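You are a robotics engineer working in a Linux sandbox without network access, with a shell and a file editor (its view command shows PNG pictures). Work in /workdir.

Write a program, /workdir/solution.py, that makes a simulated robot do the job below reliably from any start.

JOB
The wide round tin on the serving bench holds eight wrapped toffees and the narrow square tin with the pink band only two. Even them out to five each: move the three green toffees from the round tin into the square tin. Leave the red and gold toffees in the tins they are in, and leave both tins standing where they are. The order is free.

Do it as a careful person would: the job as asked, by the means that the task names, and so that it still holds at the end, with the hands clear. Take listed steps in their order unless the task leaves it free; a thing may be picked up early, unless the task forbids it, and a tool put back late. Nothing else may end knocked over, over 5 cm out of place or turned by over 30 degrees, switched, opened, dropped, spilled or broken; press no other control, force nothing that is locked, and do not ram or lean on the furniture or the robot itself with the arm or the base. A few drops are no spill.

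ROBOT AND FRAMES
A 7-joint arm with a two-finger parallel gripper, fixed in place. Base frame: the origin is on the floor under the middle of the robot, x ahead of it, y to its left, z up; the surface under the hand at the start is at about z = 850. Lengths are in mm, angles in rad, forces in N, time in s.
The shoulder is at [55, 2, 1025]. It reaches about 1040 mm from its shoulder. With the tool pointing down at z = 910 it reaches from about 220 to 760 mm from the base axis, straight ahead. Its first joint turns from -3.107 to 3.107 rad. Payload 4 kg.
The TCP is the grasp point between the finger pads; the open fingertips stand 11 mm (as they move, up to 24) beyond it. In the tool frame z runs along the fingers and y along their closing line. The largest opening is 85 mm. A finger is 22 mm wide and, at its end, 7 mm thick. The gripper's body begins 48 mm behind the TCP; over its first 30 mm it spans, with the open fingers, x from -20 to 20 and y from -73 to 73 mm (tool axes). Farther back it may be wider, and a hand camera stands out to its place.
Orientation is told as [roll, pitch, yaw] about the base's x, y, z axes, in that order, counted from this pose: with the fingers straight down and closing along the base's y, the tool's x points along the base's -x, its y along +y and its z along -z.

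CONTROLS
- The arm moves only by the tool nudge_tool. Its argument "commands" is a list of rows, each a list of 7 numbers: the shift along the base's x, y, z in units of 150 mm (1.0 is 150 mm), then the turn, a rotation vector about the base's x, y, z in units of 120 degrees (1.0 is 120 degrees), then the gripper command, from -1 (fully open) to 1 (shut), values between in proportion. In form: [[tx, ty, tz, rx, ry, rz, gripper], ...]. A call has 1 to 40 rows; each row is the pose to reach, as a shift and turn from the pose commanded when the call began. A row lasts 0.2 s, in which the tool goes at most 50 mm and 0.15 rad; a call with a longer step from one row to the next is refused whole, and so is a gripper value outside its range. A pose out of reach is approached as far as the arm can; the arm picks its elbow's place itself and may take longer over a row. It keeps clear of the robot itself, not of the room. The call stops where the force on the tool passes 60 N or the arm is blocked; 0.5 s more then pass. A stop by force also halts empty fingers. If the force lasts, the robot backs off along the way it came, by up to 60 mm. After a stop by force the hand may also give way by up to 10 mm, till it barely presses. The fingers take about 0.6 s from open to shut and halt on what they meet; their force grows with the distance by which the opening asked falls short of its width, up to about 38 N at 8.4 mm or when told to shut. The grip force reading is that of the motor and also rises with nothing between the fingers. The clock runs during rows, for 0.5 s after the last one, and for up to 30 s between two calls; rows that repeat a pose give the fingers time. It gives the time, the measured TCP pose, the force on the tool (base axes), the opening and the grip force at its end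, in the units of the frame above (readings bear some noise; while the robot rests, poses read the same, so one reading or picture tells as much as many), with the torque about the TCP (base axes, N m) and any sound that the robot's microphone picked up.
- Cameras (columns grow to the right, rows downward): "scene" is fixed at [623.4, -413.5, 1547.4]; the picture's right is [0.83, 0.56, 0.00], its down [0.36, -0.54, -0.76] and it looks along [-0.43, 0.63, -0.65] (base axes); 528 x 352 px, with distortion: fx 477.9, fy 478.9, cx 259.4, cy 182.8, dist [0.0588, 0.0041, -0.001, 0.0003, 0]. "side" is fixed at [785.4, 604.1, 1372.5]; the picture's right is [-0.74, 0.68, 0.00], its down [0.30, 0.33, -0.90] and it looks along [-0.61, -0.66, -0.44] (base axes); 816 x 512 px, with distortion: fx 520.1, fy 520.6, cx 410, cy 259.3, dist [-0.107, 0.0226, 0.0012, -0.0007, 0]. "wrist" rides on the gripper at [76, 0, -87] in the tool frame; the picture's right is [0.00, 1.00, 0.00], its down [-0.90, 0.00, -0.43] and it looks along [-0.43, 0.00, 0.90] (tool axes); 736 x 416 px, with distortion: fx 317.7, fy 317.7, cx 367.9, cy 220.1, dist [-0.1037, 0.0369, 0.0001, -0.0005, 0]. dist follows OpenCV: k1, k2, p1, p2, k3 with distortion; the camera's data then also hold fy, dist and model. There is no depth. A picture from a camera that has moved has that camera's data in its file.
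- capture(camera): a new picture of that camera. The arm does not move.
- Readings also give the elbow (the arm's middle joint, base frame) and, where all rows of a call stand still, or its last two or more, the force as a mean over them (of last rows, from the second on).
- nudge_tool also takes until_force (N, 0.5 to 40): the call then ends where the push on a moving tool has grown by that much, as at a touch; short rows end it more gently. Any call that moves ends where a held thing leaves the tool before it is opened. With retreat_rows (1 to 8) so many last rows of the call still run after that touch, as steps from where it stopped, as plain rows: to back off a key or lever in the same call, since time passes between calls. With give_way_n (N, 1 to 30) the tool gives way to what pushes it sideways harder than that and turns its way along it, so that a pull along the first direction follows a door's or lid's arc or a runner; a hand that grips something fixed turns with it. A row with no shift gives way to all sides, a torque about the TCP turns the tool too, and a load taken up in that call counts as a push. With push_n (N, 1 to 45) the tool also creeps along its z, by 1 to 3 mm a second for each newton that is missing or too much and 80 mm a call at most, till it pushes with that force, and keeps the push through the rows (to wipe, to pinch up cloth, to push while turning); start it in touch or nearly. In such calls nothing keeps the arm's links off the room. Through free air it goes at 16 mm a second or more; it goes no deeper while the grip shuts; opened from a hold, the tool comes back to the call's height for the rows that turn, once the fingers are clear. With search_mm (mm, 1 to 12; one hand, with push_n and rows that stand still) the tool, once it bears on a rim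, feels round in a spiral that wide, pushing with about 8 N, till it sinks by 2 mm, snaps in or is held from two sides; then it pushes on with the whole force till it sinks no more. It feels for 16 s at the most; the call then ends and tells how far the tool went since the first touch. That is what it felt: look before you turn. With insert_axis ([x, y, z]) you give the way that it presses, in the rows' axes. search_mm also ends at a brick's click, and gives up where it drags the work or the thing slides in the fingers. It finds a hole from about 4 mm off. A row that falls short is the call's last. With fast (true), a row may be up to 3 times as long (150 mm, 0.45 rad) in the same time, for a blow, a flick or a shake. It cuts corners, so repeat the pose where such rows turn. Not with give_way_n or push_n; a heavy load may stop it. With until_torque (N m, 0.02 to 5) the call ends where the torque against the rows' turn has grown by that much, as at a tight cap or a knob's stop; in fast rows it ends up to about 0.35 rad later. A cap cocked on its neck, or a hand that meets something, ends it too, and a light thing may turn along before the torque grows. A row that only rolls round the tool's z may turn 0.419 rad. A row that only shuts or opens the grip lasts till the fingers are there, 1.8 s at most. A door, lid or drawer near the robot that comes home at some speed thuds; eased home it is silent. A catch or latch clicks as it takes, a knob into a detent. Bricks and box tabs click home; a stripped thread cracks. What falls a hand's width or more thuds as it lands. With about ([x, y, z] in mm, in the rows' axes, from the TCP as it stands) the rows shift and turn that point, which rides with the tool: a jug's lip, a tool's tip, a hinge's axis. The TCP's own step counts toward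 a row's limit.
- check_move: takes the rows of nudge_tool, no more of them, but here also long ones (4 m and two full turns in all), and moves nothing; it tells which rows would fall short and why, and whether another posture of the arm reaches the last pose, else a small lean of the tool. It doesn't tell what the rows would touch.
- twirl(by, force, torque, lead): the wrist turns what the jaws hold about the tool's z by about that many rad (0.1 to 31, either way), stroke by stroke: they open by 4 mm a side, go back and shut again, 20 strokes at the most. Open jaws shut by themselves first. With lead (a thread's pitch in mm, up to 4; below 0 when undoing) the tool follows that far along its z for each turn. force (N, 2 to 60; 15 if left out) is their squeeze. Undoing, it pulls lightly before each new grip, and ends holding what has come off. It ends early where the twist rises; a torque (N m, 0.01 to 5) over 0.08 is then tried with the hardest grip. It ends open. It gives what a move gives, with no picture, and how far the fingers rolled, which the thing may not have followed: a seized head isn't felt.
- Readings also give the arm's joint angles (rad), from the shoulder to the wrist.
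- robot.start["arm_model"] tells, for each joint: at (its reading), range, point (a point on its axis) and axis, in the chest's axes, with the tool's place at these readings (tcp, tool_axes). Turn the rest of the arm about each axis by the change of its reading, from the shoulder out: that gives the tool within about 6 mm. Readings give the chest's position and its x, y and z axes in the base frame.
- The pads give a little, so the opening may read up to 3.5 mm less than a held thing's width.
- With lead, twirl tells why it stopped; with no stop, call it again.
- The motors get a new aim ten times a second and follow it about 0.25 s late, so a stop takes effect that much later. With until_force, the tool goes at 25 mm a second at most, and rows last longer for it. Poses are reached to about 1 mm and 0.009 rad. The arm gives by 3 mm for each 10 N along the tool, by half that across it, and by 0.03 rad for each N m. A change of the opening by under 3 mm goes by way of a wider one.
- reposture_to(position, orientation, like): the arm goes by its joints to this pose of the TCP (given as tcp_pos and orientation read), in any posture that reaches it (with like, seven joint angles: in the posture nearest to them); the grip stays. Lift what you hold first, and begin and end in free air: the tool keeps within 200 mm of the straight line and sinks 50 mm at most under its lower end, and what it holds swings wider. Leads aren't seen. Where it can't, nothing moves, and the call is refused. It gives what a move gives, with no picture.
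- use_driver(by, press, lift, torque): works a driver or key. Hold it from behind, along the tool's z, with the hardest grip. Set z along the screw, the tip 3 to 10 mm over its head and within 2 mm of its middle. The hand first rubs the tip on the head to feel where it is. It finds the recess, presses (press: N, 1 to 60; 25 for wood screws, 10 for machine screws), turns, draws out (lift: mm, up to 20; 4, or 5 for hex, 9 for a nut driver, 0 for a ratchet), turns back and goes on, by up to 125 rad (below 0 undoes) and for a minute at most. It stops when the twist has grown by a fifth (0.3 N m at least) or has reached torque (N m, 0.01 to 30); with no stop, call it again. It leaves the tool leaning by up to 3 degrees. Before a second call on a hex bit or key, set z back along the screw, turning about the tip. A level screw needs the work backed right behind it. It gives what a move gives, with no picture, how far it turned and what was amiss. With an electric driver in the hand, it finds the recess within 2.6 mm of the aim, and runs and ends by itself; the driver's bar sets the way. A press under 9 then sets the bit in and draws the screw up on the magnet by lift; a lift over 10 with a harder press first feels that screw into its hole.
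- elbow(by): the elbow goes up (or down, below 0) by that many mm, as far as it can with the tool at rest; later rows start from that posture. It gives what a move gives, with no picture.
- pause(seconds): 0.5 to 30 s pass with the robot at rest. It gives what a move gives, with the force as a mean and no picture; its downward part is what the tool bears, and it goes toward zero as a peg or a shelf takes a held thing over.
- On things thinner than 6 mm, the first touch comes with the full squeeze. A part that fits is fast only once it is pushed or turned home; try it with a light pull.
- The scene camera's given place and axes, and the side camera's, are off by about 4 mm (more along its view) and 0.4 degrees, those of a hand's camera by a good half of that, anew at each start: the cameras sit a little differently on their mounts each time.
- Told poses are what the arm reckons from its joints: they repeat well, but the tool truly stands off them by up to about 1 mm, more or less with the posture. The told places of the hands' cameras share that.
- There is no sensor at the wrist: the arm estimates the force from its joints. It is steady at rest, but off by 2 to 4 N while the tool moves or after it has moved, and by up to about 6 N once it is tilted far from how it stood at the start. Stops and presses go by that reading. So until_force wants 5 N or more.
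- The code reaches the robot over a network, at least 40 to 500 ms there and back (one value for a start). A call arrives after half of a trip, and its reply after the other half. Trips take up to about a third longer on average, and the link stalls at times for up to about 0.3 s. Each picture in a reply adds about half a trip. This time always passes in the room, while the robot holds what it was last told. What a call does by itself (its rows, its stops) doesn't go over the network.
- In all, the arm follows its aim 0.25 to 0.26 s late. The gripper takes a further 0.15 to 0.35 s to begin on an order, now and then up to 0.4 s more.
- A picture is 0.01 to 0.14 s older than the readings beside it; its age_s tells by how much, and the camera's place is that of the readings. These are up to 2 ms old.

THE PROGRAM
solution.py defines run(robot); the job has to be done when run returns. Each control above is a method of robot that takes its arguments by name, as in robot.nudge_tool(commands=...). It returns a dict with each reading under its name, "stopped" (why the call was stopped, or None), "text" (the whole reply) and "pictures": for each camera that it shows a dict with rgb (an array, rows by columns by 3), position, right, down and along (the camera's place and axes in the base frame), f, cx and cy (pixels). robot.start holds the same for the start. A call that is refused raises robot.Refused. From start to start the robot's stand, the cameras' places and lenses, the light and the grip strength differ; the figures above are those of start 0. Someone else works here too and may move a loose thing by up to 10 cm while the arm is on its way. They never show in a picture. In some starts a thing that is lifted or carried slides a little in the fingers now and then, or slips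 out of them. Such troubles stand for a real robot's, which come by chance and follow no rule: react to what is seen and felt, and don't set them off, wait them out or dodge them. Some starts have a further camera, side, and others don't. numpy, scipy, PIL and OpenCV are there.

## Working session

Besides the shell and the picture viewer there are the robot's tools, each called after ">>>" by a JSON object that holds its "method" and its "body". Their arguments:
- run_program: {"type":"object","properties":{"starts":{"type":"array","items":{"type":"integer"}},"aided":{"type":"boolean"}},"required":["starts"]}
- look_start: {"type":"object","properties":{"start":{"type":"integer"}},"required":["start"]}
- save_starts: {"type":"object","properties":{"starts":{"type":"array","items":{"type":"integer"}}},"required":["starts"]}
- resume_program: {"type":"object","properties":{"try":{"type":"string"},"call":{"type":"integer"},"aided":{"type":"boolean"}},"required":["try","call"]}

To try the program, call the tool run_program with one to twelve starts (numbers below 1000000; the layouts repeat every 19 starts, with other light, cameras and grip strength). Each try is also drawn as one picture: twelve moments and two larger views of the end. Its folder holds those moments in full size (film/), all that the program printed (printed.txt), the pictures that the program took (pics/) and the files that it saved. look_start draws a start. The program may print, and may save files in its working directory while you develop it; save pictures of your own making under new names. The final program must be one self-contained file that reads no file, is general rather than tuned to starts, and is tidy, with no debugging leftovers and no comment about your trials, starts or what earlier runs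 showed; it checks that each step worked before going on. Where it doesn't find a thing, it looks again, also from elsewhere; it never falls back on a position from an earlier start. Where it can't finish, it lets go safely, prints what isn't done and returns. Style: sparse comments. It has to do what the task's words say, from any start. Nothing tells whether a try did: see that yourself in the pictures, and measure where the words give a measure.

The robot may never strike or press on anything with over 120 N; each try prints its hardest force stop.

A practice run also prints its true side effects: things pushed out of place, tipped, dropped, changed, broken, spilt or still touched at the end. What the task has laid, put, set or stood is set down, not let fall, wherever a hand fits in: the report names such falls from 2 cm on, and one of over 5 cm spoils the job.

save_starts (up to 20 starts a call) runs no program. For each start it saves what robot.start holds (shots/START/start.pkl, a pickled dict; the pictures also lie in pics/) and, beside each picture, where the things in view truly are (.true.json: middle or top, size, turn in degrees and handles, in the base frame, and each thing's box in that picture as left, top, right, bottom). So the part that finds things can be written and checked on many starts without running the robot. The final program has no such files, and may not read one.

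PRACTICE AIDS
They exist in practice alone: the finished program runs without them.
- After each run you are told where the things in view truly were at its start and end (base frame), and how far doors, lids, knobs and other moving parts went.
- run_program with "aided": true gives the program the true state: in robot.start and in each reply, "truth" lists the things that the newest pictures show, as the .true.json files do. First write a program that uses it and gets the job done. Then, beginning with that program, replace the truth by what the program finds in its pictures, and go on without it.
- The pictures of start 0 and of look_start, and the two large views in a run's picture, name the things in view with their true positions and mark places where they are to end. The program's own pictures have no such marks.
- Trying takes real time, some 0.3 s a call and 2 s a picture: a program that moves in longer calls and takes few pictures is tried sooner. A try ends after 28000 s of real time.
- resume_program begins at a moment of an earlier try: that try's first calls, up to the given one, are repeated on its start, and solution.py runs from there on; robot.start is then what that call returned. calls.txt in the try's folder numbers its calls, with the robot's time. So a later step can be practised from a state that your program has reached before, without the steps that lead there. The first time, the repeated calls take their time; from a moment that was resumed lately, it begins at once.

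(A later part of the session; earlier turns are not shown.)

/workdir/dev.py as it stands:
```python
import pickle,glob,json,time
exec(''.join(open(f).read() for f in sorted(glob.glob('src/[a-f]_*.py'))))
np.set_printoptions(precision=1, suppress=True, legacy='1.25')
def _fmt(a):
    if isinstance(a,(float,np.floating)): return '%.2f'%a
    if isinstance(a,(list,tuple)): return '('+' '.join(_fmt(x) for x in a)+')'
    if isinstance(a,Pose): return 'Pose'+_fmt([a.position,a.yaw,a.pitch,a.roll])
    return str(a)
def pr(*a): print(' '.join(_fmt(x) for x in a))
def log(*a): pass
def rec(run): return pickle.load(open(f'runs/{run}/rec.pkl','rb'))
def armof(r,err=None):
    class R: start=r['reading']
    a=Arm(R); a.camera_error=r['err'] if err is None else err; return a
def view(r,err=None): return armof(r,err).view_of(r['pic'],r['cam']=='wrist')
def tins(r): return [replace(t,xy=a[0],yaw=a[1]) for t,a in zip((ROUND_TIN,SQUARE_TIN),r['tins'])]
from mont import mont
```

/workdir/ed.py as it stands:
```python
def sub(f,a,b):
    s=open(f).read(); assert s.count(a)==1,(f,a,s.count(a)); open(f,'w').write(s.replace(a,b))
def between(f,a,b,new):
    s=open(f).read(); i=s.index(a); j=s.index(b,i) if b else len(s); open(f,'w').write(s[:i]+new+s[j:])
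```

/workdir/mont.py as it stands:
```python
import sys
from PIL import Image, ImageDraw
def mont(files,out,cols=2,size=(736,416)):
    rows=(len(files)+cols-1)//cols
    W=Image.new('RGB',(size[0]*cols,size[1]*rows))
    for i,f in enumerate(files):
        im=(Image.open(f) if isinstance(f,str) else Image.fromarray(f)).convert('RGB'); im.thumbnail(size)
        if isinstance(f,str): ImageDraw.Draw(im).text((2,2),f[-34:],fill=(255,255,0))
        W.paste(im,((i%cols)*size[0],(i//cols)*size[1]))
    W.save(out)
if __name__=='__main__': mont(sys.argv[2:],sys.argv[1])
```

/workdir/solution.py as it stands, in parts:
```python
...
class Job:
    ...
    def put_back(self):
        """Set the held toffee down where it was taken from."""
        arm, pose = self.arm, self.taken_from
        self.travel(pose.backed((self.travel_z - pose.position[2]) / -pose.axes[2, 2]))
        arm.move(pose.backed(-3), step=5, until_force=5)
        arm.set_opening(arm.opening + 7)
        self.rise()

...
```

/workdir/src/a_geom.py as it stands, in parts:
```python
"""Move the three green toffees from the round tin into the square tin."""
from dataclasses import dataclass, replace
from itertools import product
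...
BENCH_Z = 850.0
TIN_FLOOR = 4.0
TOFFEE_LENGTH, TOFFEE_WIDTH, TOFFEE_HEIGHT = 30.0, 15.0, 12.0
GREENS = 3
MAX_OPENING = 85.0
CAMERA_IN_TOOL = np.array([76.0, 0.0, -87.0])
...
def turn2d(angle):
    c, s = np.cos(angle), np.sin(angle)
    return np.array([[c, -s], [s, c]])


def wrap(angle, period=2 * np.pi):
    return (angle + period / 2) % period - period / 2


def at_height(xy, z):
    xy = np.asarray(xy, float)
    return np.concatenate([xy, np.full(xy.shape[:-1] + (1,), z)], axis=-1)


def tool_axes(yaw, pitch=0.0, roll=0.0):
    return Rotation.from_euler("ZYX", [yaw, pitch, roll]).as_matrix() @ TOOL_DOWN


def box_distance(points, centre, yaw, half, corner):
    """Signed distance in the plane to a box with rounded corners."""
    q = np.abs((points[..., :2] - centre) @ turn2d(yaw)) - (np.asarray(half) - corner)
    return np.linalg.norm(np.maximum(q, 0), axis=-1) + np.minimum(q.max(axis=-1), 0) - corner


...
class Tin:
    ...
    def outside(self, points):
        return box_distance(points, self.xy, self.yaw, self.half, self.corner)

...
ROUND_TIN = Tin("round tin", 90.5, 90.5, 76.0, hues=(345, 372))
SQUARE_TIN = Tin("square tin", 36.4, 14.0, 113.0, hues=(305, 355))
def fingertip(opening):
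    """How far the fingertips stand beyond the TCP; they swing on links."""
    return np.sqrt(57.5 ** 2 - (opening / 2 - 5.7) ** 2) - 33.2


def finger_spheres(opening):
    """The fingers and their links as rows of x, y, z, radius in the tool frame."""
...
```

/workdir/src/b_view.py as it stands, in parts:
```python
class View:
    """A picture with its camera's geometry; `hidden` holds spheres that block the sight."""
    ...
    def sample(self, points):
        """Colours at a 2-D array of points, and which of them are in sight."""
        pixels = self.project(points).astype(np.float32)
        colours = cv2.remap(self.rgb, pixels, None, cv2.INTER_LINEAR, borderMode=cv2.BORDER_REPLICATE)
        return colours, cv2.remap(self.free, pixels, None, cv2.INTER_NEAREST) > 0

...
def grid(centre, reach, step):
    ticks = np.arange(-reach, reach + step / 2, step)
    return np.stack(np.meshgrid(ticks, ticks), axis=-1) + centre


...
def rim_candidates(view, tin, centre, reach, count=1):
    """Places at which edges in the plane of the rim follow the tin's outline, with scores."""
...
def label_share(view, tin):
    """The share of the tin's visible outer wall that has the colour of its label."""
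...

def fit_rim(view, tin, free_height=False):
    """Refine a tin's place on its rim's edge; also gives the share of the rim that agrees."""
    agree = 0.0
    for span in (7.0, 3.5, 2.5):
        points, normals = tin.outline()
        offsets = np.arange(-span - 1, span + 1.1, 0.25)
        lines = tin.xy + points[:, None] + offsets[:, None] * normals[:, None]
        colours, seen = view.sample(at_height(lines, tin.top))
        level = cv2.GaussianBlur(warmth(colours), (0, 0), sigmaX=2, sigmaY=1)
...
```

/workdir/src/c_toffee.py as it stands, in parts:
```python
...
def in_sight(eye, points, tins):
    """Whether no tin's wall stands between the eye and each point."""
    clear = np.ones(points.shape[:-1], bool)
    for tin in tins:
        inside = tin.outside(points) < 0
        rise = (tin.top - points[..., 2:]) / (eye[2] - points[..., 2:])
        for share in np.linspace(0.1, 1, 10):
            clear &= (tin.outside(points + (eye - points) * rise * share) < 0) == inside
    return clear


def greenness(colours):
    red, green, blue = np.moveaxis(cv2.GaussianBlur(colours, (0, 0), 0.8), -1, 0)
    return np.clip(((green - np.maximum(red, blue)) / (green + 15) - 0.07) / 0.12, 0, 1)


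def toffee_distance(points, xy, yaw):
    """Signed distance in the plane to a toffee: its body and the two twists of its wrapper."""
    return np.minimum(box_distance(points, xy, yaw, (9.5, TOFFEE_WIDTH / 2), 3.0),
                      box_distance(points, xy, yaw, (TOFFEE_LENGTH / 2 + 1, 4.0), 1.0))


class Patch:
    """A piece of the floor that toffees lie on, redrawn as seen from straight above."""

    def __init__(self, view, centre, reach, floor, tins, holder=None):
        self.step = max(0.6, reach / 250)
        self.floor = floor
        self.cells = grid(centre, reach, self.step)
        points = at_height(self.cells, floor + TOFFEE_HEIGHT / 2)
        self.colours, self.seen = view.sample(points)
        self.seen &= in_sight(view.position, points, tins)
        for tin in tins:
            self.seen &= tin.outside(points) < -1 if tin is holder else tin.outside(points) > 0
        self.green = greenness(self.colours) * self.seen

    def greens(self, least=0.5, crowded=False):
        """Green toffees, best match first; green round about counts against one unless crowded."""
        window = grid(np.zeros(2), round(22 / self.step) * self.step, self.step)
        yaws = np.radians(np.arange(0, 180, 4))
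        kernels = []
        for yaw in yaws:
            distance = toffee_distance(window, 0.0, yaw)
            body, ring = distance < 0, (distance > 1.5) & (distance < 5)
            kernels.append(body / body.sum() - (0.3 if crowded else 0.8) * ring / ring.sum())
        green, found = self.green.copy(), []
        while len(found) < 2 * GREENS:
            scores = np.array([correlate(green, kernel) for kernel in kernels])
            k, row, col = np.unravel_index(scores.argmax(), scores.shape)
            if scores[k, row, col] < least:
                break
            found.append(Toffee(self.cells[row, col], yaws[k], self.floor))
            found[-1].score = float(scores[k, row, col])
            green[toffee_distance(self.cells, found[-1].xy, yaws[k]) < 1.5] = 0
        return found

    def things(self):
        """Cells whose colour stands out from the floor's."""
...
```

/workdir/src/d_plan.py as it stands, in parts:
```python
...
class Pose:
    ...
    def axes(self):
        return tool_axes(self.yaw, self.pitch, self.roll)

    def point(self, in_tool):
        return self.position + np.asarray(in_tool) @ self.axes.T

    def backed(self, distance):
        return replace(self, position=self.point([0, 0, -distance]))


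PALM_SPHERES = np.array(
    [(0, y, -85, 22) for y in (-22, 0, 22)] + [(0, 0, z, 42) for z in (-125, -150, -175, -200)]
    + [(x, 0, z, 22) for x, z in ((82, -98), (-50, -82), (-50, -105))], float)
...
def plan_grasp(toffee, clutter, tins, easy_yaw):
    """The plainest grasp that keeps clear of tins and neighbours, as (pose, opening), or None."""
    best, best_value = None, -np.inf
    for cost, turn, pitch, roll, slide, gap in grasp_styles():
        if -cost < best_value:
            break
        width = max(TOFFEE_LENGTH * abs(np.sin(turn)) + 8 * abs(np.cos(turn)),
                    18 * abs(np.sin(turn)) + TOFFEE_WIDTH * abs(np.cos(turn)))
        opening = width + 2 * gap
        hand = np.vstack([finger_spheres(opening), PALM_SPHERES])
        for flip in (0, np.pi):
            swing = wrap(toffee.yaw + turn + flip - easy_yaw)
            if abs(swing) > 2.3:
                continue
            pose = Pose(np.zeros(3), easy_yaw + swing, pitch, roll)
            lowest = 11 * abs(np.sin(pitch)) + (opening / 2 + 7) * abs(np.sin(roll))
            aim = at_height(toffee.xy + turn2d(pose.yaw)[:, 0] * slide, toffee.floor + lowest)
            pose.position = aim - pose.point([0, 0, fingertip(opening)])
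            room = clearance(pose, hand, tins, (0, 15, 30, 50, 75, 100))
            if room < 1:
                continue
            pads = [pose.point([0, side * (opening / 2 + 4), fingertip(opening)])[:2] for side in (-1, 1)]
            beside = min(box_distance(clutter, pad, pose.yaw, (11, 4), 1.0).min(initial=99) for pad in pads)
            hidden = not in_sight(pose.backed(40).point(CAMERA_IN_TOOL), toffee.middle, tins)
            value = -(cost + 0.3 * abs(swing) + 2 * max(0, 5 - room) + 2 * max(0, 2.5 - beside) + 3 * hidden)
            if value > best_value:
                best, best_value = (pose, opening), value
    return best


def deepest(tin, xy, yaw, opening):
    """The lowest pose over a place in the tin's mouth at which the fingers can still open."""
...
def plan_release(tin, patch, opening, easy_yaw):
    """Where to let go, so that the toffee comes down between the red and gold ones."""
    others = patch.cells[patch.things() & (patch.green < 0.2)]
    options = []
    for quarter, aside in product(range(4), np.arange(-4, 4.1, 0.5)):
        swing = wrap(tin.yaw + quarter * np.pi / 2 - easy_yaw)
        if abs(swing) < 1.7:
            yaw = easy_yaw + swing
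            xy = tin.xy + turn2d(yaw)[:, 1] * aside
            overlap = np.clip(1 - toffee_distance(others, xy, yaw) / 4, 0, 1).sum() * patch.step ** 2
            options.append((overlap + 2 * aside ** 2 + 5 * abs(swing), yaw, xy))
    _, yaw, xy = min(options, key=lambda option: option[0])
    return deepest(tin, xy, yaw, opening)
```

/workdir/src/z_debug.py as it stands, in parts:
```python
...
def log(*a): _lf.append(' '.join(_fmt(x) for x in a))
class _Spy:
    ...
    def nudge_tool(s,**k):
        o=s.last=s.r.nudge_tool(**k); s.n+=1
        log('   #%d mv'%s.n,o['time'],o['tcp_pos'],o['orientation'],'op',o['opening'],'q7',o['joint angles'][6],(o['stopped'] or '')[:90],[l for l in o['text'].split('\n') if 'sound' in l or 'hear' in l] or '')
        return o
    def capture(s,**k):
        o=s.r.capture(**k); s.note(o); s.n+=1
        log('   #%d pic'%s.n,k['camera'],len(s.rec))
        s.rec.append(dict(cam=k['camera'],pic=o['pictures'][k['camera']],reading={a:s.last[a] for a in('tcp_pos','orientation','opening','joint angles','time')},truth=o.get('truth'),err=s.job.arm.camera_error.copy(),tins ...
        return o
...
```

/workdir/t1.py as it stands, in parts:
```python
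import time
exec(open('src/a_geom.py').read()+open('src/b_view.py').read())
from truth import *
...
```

View /workdir/pics/sq_all.png

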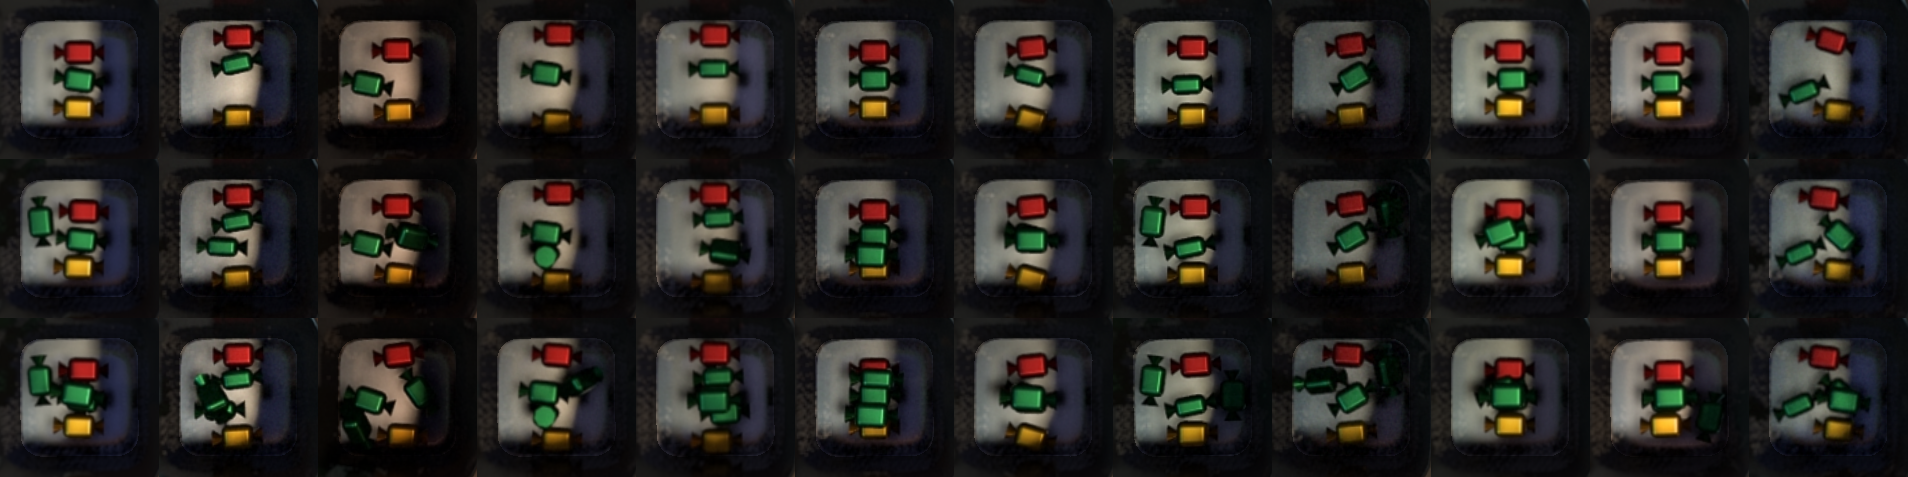

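```bash
cd /workdir && cp -r src src_old1 && cat > src/e_arm.py <<'E'
class Trouble(Exception):
    """A step failed in a way that trying again will not mend."""


class Arm:
    """The robot's controls in terms of poses, with its newest readings."""

    def __init__(self, robot):
        self.robot = robot
        self.reading = robot.start
        self.yaw = self.reading["orientation"][2]
        self.asked_opening = self.opening
        self.camera_error = np.zeros(3)

    @property
    def opening(self):
        return float(self.reading["opening"])

    @property
    def holding(self):
        return self.asked_opening == 0 and self.opening > 3

    @property
    def pose(self):
        roll, pitch, yaw = self.reading["orientation"]
        return Pose(np.array(self.reading["tcp_pos"], float), self.yaw + wrap(yaw - self.yaw), pitch, roll)

    def easy_yaw(self, xy):
        """The yaw at which the wrist would be in the middle of its range over this place."""
        here = self.pose
        return here.yaw - self.reading["joint angles"][6] + wrap(bearing(xy) - bearing(here.position))

    def move(self, target, opening=None, step=40.0, rest=1, **options):
        """Go straight to a pose; true if nothing stopped the move and the tool got there."""
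        if opening is not None:
            self.asked_opening = opening
        grip = float(np.clip(1 - 2 * self.asked_opening / MAX_OPENING, -1, 1))
        begin, end = (np.r_[p.position, p.yaw, p.pitch, p.roll] for p in (self.pose, target))
        count = int(max(np.linalg.norm((end - begin)[:3]) / step, np.linalg.norm((end - begin)[3:]) / 0.13)) + 1
        path = [Pose(p[:3], *p[3:]) for p in np.linspace(begin, end, count + 1)[1:]] + [target] * rest
        for first in range(0, len(path), 20):
            start, leg = self.pose, path[first:first + 20]
            rows = [[*((p.position - start.position) / 150).tolist(),
                     *(Rotation.from_matrix(p.axes @ start.axes.T).as_rotvec() / np.radians(120)).tolist(), grip]
                    for p in leg]
            self.reading = self.robot.nudge_tool(commands=rows, **options)
            self.yaw = leg[-1].yaw
            here = self.pose
            if (self.reading["stopped"] or np.linalg.norm(here.position - leg[-1].position) > 5
                    or np.abs(here.axes - leg[-1].axes).max() > 0.03):
                return False
        return True

    def set_opening(self, opening):
        self.move(self.pose, opening, rest=3)

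    def straighten(self):
        """Take a plain posture where the tool is: elbow up, wrist in the middle of its range."""
        position = self.pose.position
        yaw = np.pi + bearing(position)
        try:
            self.reading = self.robot.reposture_to(position=position.tolist(), orientation=[0.0, 0.0, wrap(yaw)],
                                                   like=[bearing(position), 0.2, 0.0, 1.45, 0.0, 1.6, 0.0])
            self.yaw = yaw
        except self.robot.Refused:
            pass

    def view_of(self, picture, on_hand):
        if not on_hand:
            return View(picture)
        pose, fingers = self.pose, finger_spheres(self.opening)
        hidden = np.c_[pose.point(fingers[:, :3]), fingers[:, 3]]
        return View(picture, pose.axes @ self.camera_error, hidden)

    def look(self, camera="wrist"):
        picture = self.robot.capture(camera=camera)["pictures"][camera]
        return self.view_of(picture, camera == "wrist")


E
cat > src/f_job.py <<'E'
class Job:
    def __init__(self, robot):
        self.arm = Arm(robot)
        self.fixed_cameras = [name for name in robot.start["pictures"] if name != "wrist"]
        self.round, self.square = replace(ROUND_TIN), replace(SQUARE_TIN)
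        self.tins = [self.round, self.square]
        self.calibrated = False
        self.square_floor = None
        self.taken_from = None
        self.in_square = 0
        self.misses = 0

    # Getting about

    def rise(self, z=TRAVEL_Z):
        """Back out along the fingers to a height at which the hand is clear."""
        for _ in range(3):
            pose = self.arm.pose
            if pose.position[2] > z - 5:
                return
            self.arm.move(pose.backed_to(z), step=25, rest=0)
        if self.arm.pose.position[2] < TRAVEL_Z - 10:
            raise Trouble("the hand cannot be raised")

    def travel(self, pose, opening=None):
        """Cross to a pose above the tins; if that falls short, once more from higher up."""
        self.rise()
        if self.arm.move(pose, opening):
            return True
        self.rise(CLEAR_Z)
        self.arm.straighten()
        easy = self.arm.easy_yaw(pose.position)
        return self.arm.move(replace(pose, yaw=easy + wrap(pose.yaw - easy)))

    def look_down(self, xy, eye_z, ahead=0.0, turn=0.0):
        """A picture from over a place, which lies `ahead` of the camera's plumb line."""
        easy = self.arm.easy_yaw(xy)
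        yaw = easy + wrap(np.pi - easy) + turn
        position = at_height(xy - turn2d(yaw)[:, 0] * ahead, eye_z) - tool_axes(yaw) @ CAMERA_IN_TOOL
        radius = np.linalg.norm(position[:2])
        position[:2] *= np.clip(radius, *REACH) / radius
        self.travel(Pose(position, yaw))
        return self.arm.look()

    def look_over(self, tin, turn=0.0):
        if tin.is_round:
            return self.look_down(tin.xy, tin.top + 260, 40, turn)
        return self.look_down(tin.xy, tin.top + 175, 12, turn)

    # Finding the tins

    def measure(self, tin, view, reach):
        """Update a tin's place from a hand picture, if its rim shows within reach of the old one."""
        lifts = (0,) if self.calibrated else (-6, 0, 6)
        score, rim = max((rim_candidates(view, replace(tin, base=tin.base + lift), tin.xy, reach)[0]
                          for lift in lifts), key=lambda candidate: candidate[0])
        agree, rim = fit_rim(view, rim, free_height=True)
        log("measure", tin.name, score, agree, rim.xy, rim.yaw, rim.base)
        if score < 0.5 or agree < 0.6 or abs(rim.base - tin.base) > 15:
            return None
        tin.xy, tin.yaw = rim.xy, rim.yaw
        return rim

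    def settle_over(self, tin):
        """A picture from squarely over the tin, following it if it has been moved; else None."""
        for _ in range(3):
            expected = tin.xy
            view = self.look_over(tin)
            if not self.measure(tin, view, 130):
                return None
            if np.linalg.norm(tin.xy - expected) < 15:
                return view
        return None

    def survey(self, tin):
        """Find a tin, searching ever more widely, and give a picture from over it."""
        view = self.settle_over(tin) if tin.xy is not None else None
        if view:
            return view
        for angle in (0.0, 0.5, -0.5):
            views = [self.look_down(turn2d(angle) @ BENCH_MIDDLE, BENCH_Z + 480, 60)]
            for place in likely_places(tin, views + [self.arm.look(name) for name in self.fixed_cameras]):
                tin.xy, tin.yaw = place.xy, place.yaw
                view = self.settle_over(tin)
                if view:
                    return view
        raise Trouble(f"the {tin.name} was not found")

    def calibrate(self):
        """Measure the hand camera's offset: it turns with the hand, while the tin stays put."""
        for _ in range(3):
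            self.survey(self.round)
            rows, seen, sinks = [], [], []
            for turn in (-1.3, 0.0, 1.3):
                rim = self.measure(self.round, self.look_over(self.round, turn), 20)
                if rim:
                    rows.append(np.c_[np.eye(2), -self.arm.pose.axes[:2, :2]])
                    seen.append(rim.xy)
                    sinks.append(rim.base - self.round.base)
            if len(seen) == 3:
                rows, seen = np.vstack(rows), np.hstack(seen)
                fit = np.linalg.lstsq(rows, seen, rcond=None)[0]
                log("calibrate", fit, np.abs(rows @ fit - seen).max())
                if np.abs(rows @ fit - seen).max() < 1.5 and np.linalg.norm(fit[2:]) < 12:
                    self.arm.camera_error += (*fit[2:], np.median(sinks))
                    self.round.xy, self.calibrated = fit[:2], True
                    return

    # Finding the toffees

    def floor_of(self, tin, view):
        return Patch(view, tin.xy, tin.half * (1.0 if tin.is_round else 1.3), self.tins, tin)

    def check_square(self, let_go=False):
        """Count the greens in the square tin. They pile up, so a changed pile after letting go is one more."""
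        view = self.survey(self.square)
        before, self.square_floor = self.square_floor, self.floor_of(self.square, view)
        if before is not None: log("change", self.square_floor.change_from(before))
        if let_go and self.square_floor.change_from(before) > 25:
            self.in_square += 1
        self.in_square = max(self.in_square, len(self.square_floor.greens(0.5, crowded=True)))
        log("square", self.in_square, [t.score for t in self.square_floor.greens(0.3, crowded=True)])

    def spot(self, view, xy, reach):
        """The green toffee nearest to a place, with the cells that other things cover; else None."""
        holder = self.round if self.round.outside(xy) < 0 else None
        patch = Patch(view, xy, reach + 50, self.tins, holder)
        near = [toffee for toffee in patch.greens(0.3) if np.linalg.norm(toffee.xy - xy) < reach]
        log("spot", [(t.xy, t.yaw, t.score) for t in near])
        if not near:
            return None
        toffee = min(near, key=lambda other: np.linalg.norm(other.xy - xy))
        return toffee, patch.cells[patch.things() & (toffee_distance(patch.cells, toffee.xy, toffee.yaw) > 4)]

    def sightings(self):
        """Green toffees in the round tin, then any that a search of the bench turns up."""
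        view = self.survey(self.round)
        found = self.floor_of(self.round, view).greens(0.4)
        log("round", [(t.xy, t.yaw, t.score) for t in found])
        for n in range(len(found)):
            yield self.spot(view, found[(n + self.misses) % len(found)].xy, 10)
        if self.in_square + len(found) >= GREENS:
            return
        middle = (self.round.xy + self.square.xy) / 2
        for shift in SEARCH_SHIFTS:
            view = self.look_down(middle + shift, BENCH_Z + 370, 50)
            for patch in (self.floor_of(self.round, view), Patch(view, middle + shift, 280, self.tins)):
                for toffee in patch.greens(0.3):
                    log("bench", toffee.xy, toffee.score)
                    yield self.spot(self.look_down(toffee.xy, TRAVEL_Z + 90), toffee.xy, 25)

    def next_grasp(self):
        for toffee, clutter in filter(None, self.sightings()):
            grasp = plan_grasp(toffee, clutter, self.tins, self.arm.easy_yaw(toffee.xy))
            log("grasp", grasp)
            if grasp:
                return toffee, *grasp
        return None

    # Moving a toffee

    def pick(self, toffee, pose, opening):
        """Close in on a toffee, looking again at each stage; true if it is then held and lifted."""
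        arm = self.arm
        if not self.travel(pose.backed_to(TRAVEL_Z), opening):
            return False
        pose.yaw = arm.pose.yaw + wrap(pose.yaw - arm.pose.yaw)
        for height in (40, 14):
            view = arm.look()
            if in_sight(view.position, toffee.middle, self.tins):
                found = self.spot(view, toffee.xy, 6)
                if found is None or abs(wrap(found[0].yaw - toffee.yaw, np.pi)) > 0.45:
                    return False
                pose.position[:2] += found[0].xy - toffee.xy
                toffee = found[0]
            if not arm.move(pose.backed(height), step=10, until_force=10):
                return False
        arm.move(pose.backed(-6), step=2.5, rest=0, until_force=5)
        log("touch", (pose.position - arm.pose.position) @ pose.axes[:, 2])
        if (pose.position - arm.pose.position) @ pose.axes[:, 2] > 5:
            return False
        self.taken_from = arm.pose.backed(1.5)
        arm.move(self.taken_from, rest=0)
        arm.set_opening(0)
        if not 6 < arm.opening < opening - 3:
            arm.set_opening(opening)
            return False
        self.rise()
        return arm.holding

    def green_in_hand(self, view):
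        between_pads = at_height(grid(np.zeros(2), 8, 0.5) * (1.0, 0.6), fingertip(self.arm.opening) - 6)
        colours, _ = view.sample(self.arm.pose.point(between_pads))
        log("hand", greenness(colours).mean())
        return greenness(colours).mean() > 0.1

    def put_back(self):
        """Set the held toffee down where it was taken from."""
        arm, pose = self.arm, self.taken_from
        self.travel(pose.backed_to(TRAVEL_Z))
        arm.move(replace(pose, yaw=arm.pose.yaw).backed(-3), step=5, until_force=5)
        arm.set_opening(arm.opening + 7)
        self.rise()

    def deliver(self):
        """Let the held toffee go as deep in the square tin as the hand fits; true if that was done."""
        arm, tin = self.arm, self.square
        confirmed = False
        for _ in range(4):
            if not arm.holding:
                return False
            pose = plan_release(tin, self.square_floor, arm.opening + 6, arm.easy_yaw(tin.xy))
            log("release", pose)
            arrived = self.travel(pose.backed_to(TRAVEL_Z))
            if not arm.holding:
                return False
            pose.yaw = arm.pose.yaw + wrap(pose.yaw - arm.pose.yaw)
            view = arm.look()
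            if not self.green_in_hand(view):
                self.put_back()
                return False
            agree, rim = fit_rim(view, tin)
            log("hover", agree, rim.xy - tin.xy)
            if arrived and agree > (0.7 if confirmed else 0.85) and np.linalg.norm(rim.xy - tin.xy) < 3:
                if arm.move(pose.backed(45), step=15, rest=0, until_force=8):
                    arm.move(pose, step=5, until_force=6)
                if arm.pose.position[2] < pose.position[2] + 10 or not arm.holding:
                    arm.set_opening(arm.opening + 6)
                    self.rise()
                    return True
            before = tin.xy
            self.check_square()
            confirmed = np.linalg.norm(tin.xy - before) < 2
        raise Trouble("the hand could not be brought into the square tin")

    def work(self):
        arm = self.arm
        views = [arm.view_of(picture, name == "wrist") for name, picture in arm.reading["pictures"].items()]
        for tin in self.tins:
            for place in likely_places(tin, views)[:1]:
                tin.xy, tin.yaw = place.xy, place.yaw
        self.rise(CLEAR_Z)
        arm.straighten()
        self.calibrate()
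        self.check_square()
        while self.misses < 10:
            grasp = self.next_grasp()
            if grasp is None and self.in_square >= GREENS:
                return
            known = self.in_square
            self.check_square(let_go=bool(grasp) and self.pick(*grasp) and self.deliver())
            if self.in_square == known:
                self.misses += 1 if grasp else 5
        raise Trouble("no further green toffee could be found and taken")

    def stand_clear(self):
        if self.arm.holding:
            self.put_back()
        self.rise(CLEAR_Z)
        self.arm.set_opening(MAX_OPENING)


def run(robot):
    job = Job(robot)
    for step in (job.work, job.stand_clear):
        try:
            step()
        except (Trouble, robot.Refused) as trouble:
            print(f"Gave up: {trouble}.")
    if job.in_square >= GREENS:
        print("Done: the three green toffees are in the square tin.")
    else:
        print(f"Not done: only {job.in_square} of the three green toffees are known to be in the square tin.")
E
python3 - <<'E'
from ed import *
sub('src/a_geom.py','''TIN_FLOOR = 4.0
''','''TRAVEL_Z = BENCH_Z + 170
CLEAR_Z = BENCH_Z + 300
BENCH_MIDDLE = np.array([450.0, 0.0])
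REACH = (250.0, 640.0)
SEARCH_SHIFTS = ((0, 0), (150, 0), (150, 260), (0, 260), (-110, 0), (0, -240), (150, -240), (280, 0))
TIN_FLOOR = 4.0
''')
sub('src/a_geom.py','''def at_height(''','''def bearing(point):
    return float(np.arctan2(point[1], point[0]))


def at_height(''')
sub('src/b_view.py','''def fit_rim(''','''def likely_places(tin, views):
    """Where a tin may stand, by its outline and its label's colour, summed over the pictures."""
    votes = [(n, score - 0.5 + 3 * min(label_share(view, trial), 0.1), trial)
             for n, view in enumerate(views) for score, trial in rim_candidates(view, tin, BENCH_MIDDLE, 550, 6)]

    def support(trial):
        near = [(n, score) for n, score, other in votes if np.linalg.norm(other.xy - trial.xy) < 20]
        return sum(max((score for m, score in near if m == n), default=0) for n in range(len(views)))

    places = []
    for _, _, trial in sorted(votes, key=lambda vote: -support(vote[2]) - vote[1]):
        if support(trial) > 0.35 and all(np.linalg.norm(trial.xy - place.xy) > 30 for place in places):
            places.append(trial)
    return places[:2]


def fit_rim(''')
sub('src/c_toffee.py','''    clear = np.ones(points.shape[:-1], bool)
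    for tin in tins:
''','''    clear = np.ones(points.shape[:-1], bool)
    for tin in tins:
''')
between('src/c_toffee.py','    def __init__(self, view, centre','    def greens','''    def __init__(self, view, centre, reach, tins, holder=None):
        tins = [tin for tin in tins if tin.xy is not None]
        self.step = max(0.6, reach / 250)
        self.floor = holder.floor if holder else BENCH_Z
        self.cells = grid(centre, reach, self.step)
        points = at_height(self.cells, self.floor + TOFFEE_HEIGHT / 2)
        self.colours, self.seen = view.sample(points)
        self.seen &= in_sight(view.position, points, tins)
        for tin in tins:
            self.seen &= tin.outside(points) < -1 if tin is holder else tin.outside(points) > 0
        self.green = greenness(self.colours) * self.seen
        _, blobs, stats, _ = cv2.connectedComponentsWithStats((self.green > 0.3).astype(np.uint8))
        too_large = stats[:, cv2.CC_STAT_AREA] * self.step ** 2 > GREENS * TOFFEE_LENGTH * TOFFEE_WIDTH
        self.green[too_large[blobs]] = 0

    def change_from(self, earlier):
        """The area that has turned green or ceased to be."""
        return (np.abs(self.green - earlier.green) > 0.5).sum() * self.step ** 2

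''')
sub('src/c_toffee.py','''found[-1].score = float(scores[k, row, col])''','''found[-1].score = float(scores[k, row, col])  # dev''')
sub('src/c_toffee.py','def greens(self, least=0.5, crowded','def greens(self, least, crowded')
sub('src/d_plan.py','''position=self.point([0, 0, -distance]))
''','''position=self.point([0, 0, -distance]))

    def backed_to(self, z):
        return self.backed((self.position[2] - z) / self.axes[2, 2])
''')
sub('src/d_plan.py','''            pads = [pose.point([0, side * (opening / 2 + 4), fingertip(opening)])[:2] for side in (-1, 1)]
            beside = min(box_distance(clutter, pad, pose.yaw, (11, 4), 1.0).min(initial=99) for pad in pads)
''','''            beside = box_distance(clutter, aim[:2], pose.yaw, (11, opening / 2 + 8), 1.0).min(initial=99)
''')
sub('src/d_plan.py','''toffee_distance(others, xy, yaw) / 4''','''toffee_distance(others, xy, yaw) / 4''')
sub('src/f_job.py','''        if before is not None: log("change", self.square_floor.change_from(before))''','''        log("change", before and self.square_floor.change_from(before))''')
sub('src/z_debug.py','''    def capture(s,**k):''','''    def reposture_to(s,**k):
        try: o=s.last=s.r.reposture_to(**k)
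        except s.Refused as e: log('   REFUSED',str(e)); raise
        s.n+=1; log('   #%d repo'%s.n,o['time'],o['tcp_pos'],o['orientation'],o['joint angles'],(o['stopped'] or '')[:90]); return o
    def capture(s,**k):''')
sub('src/z_debug.py','''(o['stopped'] or '')[:90],[l for''','''(o['stopped'] or '')[:60],[l[:200] for''')
sub('src/z_debug.py','''if 'sound' in l or 'hear' in l]''','''if 'sound' in l or 'hear' in l or 'short' in l or 'thud' in l]''')
E
cat > build.sh <<'E'
if [ "$1" = dev ]; then cat src/[a-f]_*.py src/z_debug.py > solution.py
else cat src/[a-f]_*.py | grep -vE '^\s*log\(|# dev$' > solution.py; fi
python3 -c "import ast;ast.parse(open('solution.py').read())"
E
sh build.sh dev; python3 --version; python3 - <<'E'
exec(open('dev.py').read())
t=replace(SQUARE_TIN,xy=np.zeros(2))
for yaw in (0,0.2,0.4,0.6,0.785): pr(yaw,deepest(t,np.zeros(2),yaw,21).position,deepest(t,np.zeros(2),yaw,18.5).position,deepest(t,np.zeros(2),yaw,36).position)
E
```

```text
Python 3.13.15
0 [  0.    0.  948.1] [  0.    0.  947.2] [  0.   0. 957.]
0.20 [  0.    0.  948.1] [  0.    0.  948.2] [  0.   0. 964.]
0.40 [  0.    0.  948.1] [  0.    0.  948.2] [  0.   0. 960.]
0.60 [  0.    0.  947.1] [  0.    0.  947.2] [  0.   0. 950.]
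0.79 [  0.    0.  945.1] [  0.    0.  944.2] [  0.   0. 949.]
```

```bash
cd /workdir && python3 - <<'E'
from ed import *
f='src/e_arm.py'
sub(f,'''        self.yaw = self.reading["orientation"][2]
''','')
sub(f,'self.yaw + wrap(yaw - self.yaw), pitch','yaw, pitch')
sub(f,'''        begin, end = (np.r_''','''        easy = self.easy_yaw(target.position)
        target = replace(target, yaw=easy + wrap(target.yaw - easy))
        begin, end = (np.r_''')
sub(f,'''            self.yaw = leg[-1].yaw
''','')
between(f,'        yaw = np.pi + bearing(position)','    def view_of','''        angle = bearing(position)
        with suppress(self.robot.Refused):
            self.reading = self.robot.reposture_to(position=position.tolist(), orientation=[0, 0, wrap(angle + np.pi)],
                                                   like=[angle, 0.2, 0, 1.45, 0, 1.6, 0])

''')
sub('src/a_geom.py','from dataclasses','from contextlib import suppress\nfrom dataclasses')
f='src/f_job.py'
sub(f,'''        easy = self.arm.easy_yaw(pose.position)
        return self.arm.move(replace(pose, yaw=easy + wrap(pose.yaw - easy)))
''','''        return self.arm.move(pose)
''')
sub(f,'''        easy = self.arm.easy_yaw(xy)
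        yaw = easy + wrap(np.pi - easy) + turn
''','''        yaw = np.pi + turn
''')
sub(f,'''        pose.yaw = arm.pose.yaw + wrap(pose.yaw - arm.pose.yaw)
        for height''','''        for height''')
sub(f,'''            pose.yaw = arm.pose.yaw + wrap(pose.yaw - arm.pose.yaw)
''','')
sub(f,'arm.move(replace(pose, yaw=arm.pose.yaw).backed(-3)','arm.move(pose.backed(-3)')
between(f,'    def deliver(self):','    def work(self):','''    def deliver(self):
        """Let the held toffee go as deep in the square tin as the hand fits; ends early if it slips out."""
        arm, tin = self.arm, self.square
        confirmed = False
        for _ in range(4):
            pose = plan_release(tin, self.square_floor, arm.opening + 6, arm.easy_yaw(tin.xy))
            log("release", pose)
            arrived = arm.holding and self.travel(pose.backed_to(TRAVEL_Z))
            if not arm.holding:
                return
            view = arm.look()
            if not self.green_in_hand(view):
                self.put_back()
                return
            agree, rim = fit_rim(view, tin)
            log("hover", agree, rim.xy - tin.xy)
            if arrived and agree > (0.7 if confirmed else 0.85) and np.linalg.norm(rim.xy - tin.xy) < 3:
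                arm.move(pose, step=5, until_force=7)
                if arm.pose.position[2] < pose.position[2] + 10 or not arm.holding:
                    arm.set_opening(arm.opening + 6)
                    return
            before = tin.xy
            self.check_square()
            confirmed = np.linalg.norm(tin.xy - before) < 2
        raise Trouble("the hand could not be brought into the square tin")

''')
sub(f,'''            self.check_square(let_go=bool(grasp) and self.pick(*grasp) and self.deliver())
''','''            lifted = grasp is not None and self.pick(*grasp)
            if lifted:
                self.deliver()
            self.check_square(let_go=lifted)
''')
# dev switch for the release orientation
sub('src/d_plan.py','''            options.append((overlap + ''','''            overlap *= -1 if CROSS else 1; aside *= 10 if CROSS else 1  # dev
            options.append((overlap + ''')
sub('src/z_debug.py','_lf=[]','_lf=[]; CROSS=True')
sub('dev.py','def log(*a): pass','CROSS=False\ndef log(*a): pass')
E
sh build.sh dev
```

```text
(no output)
```

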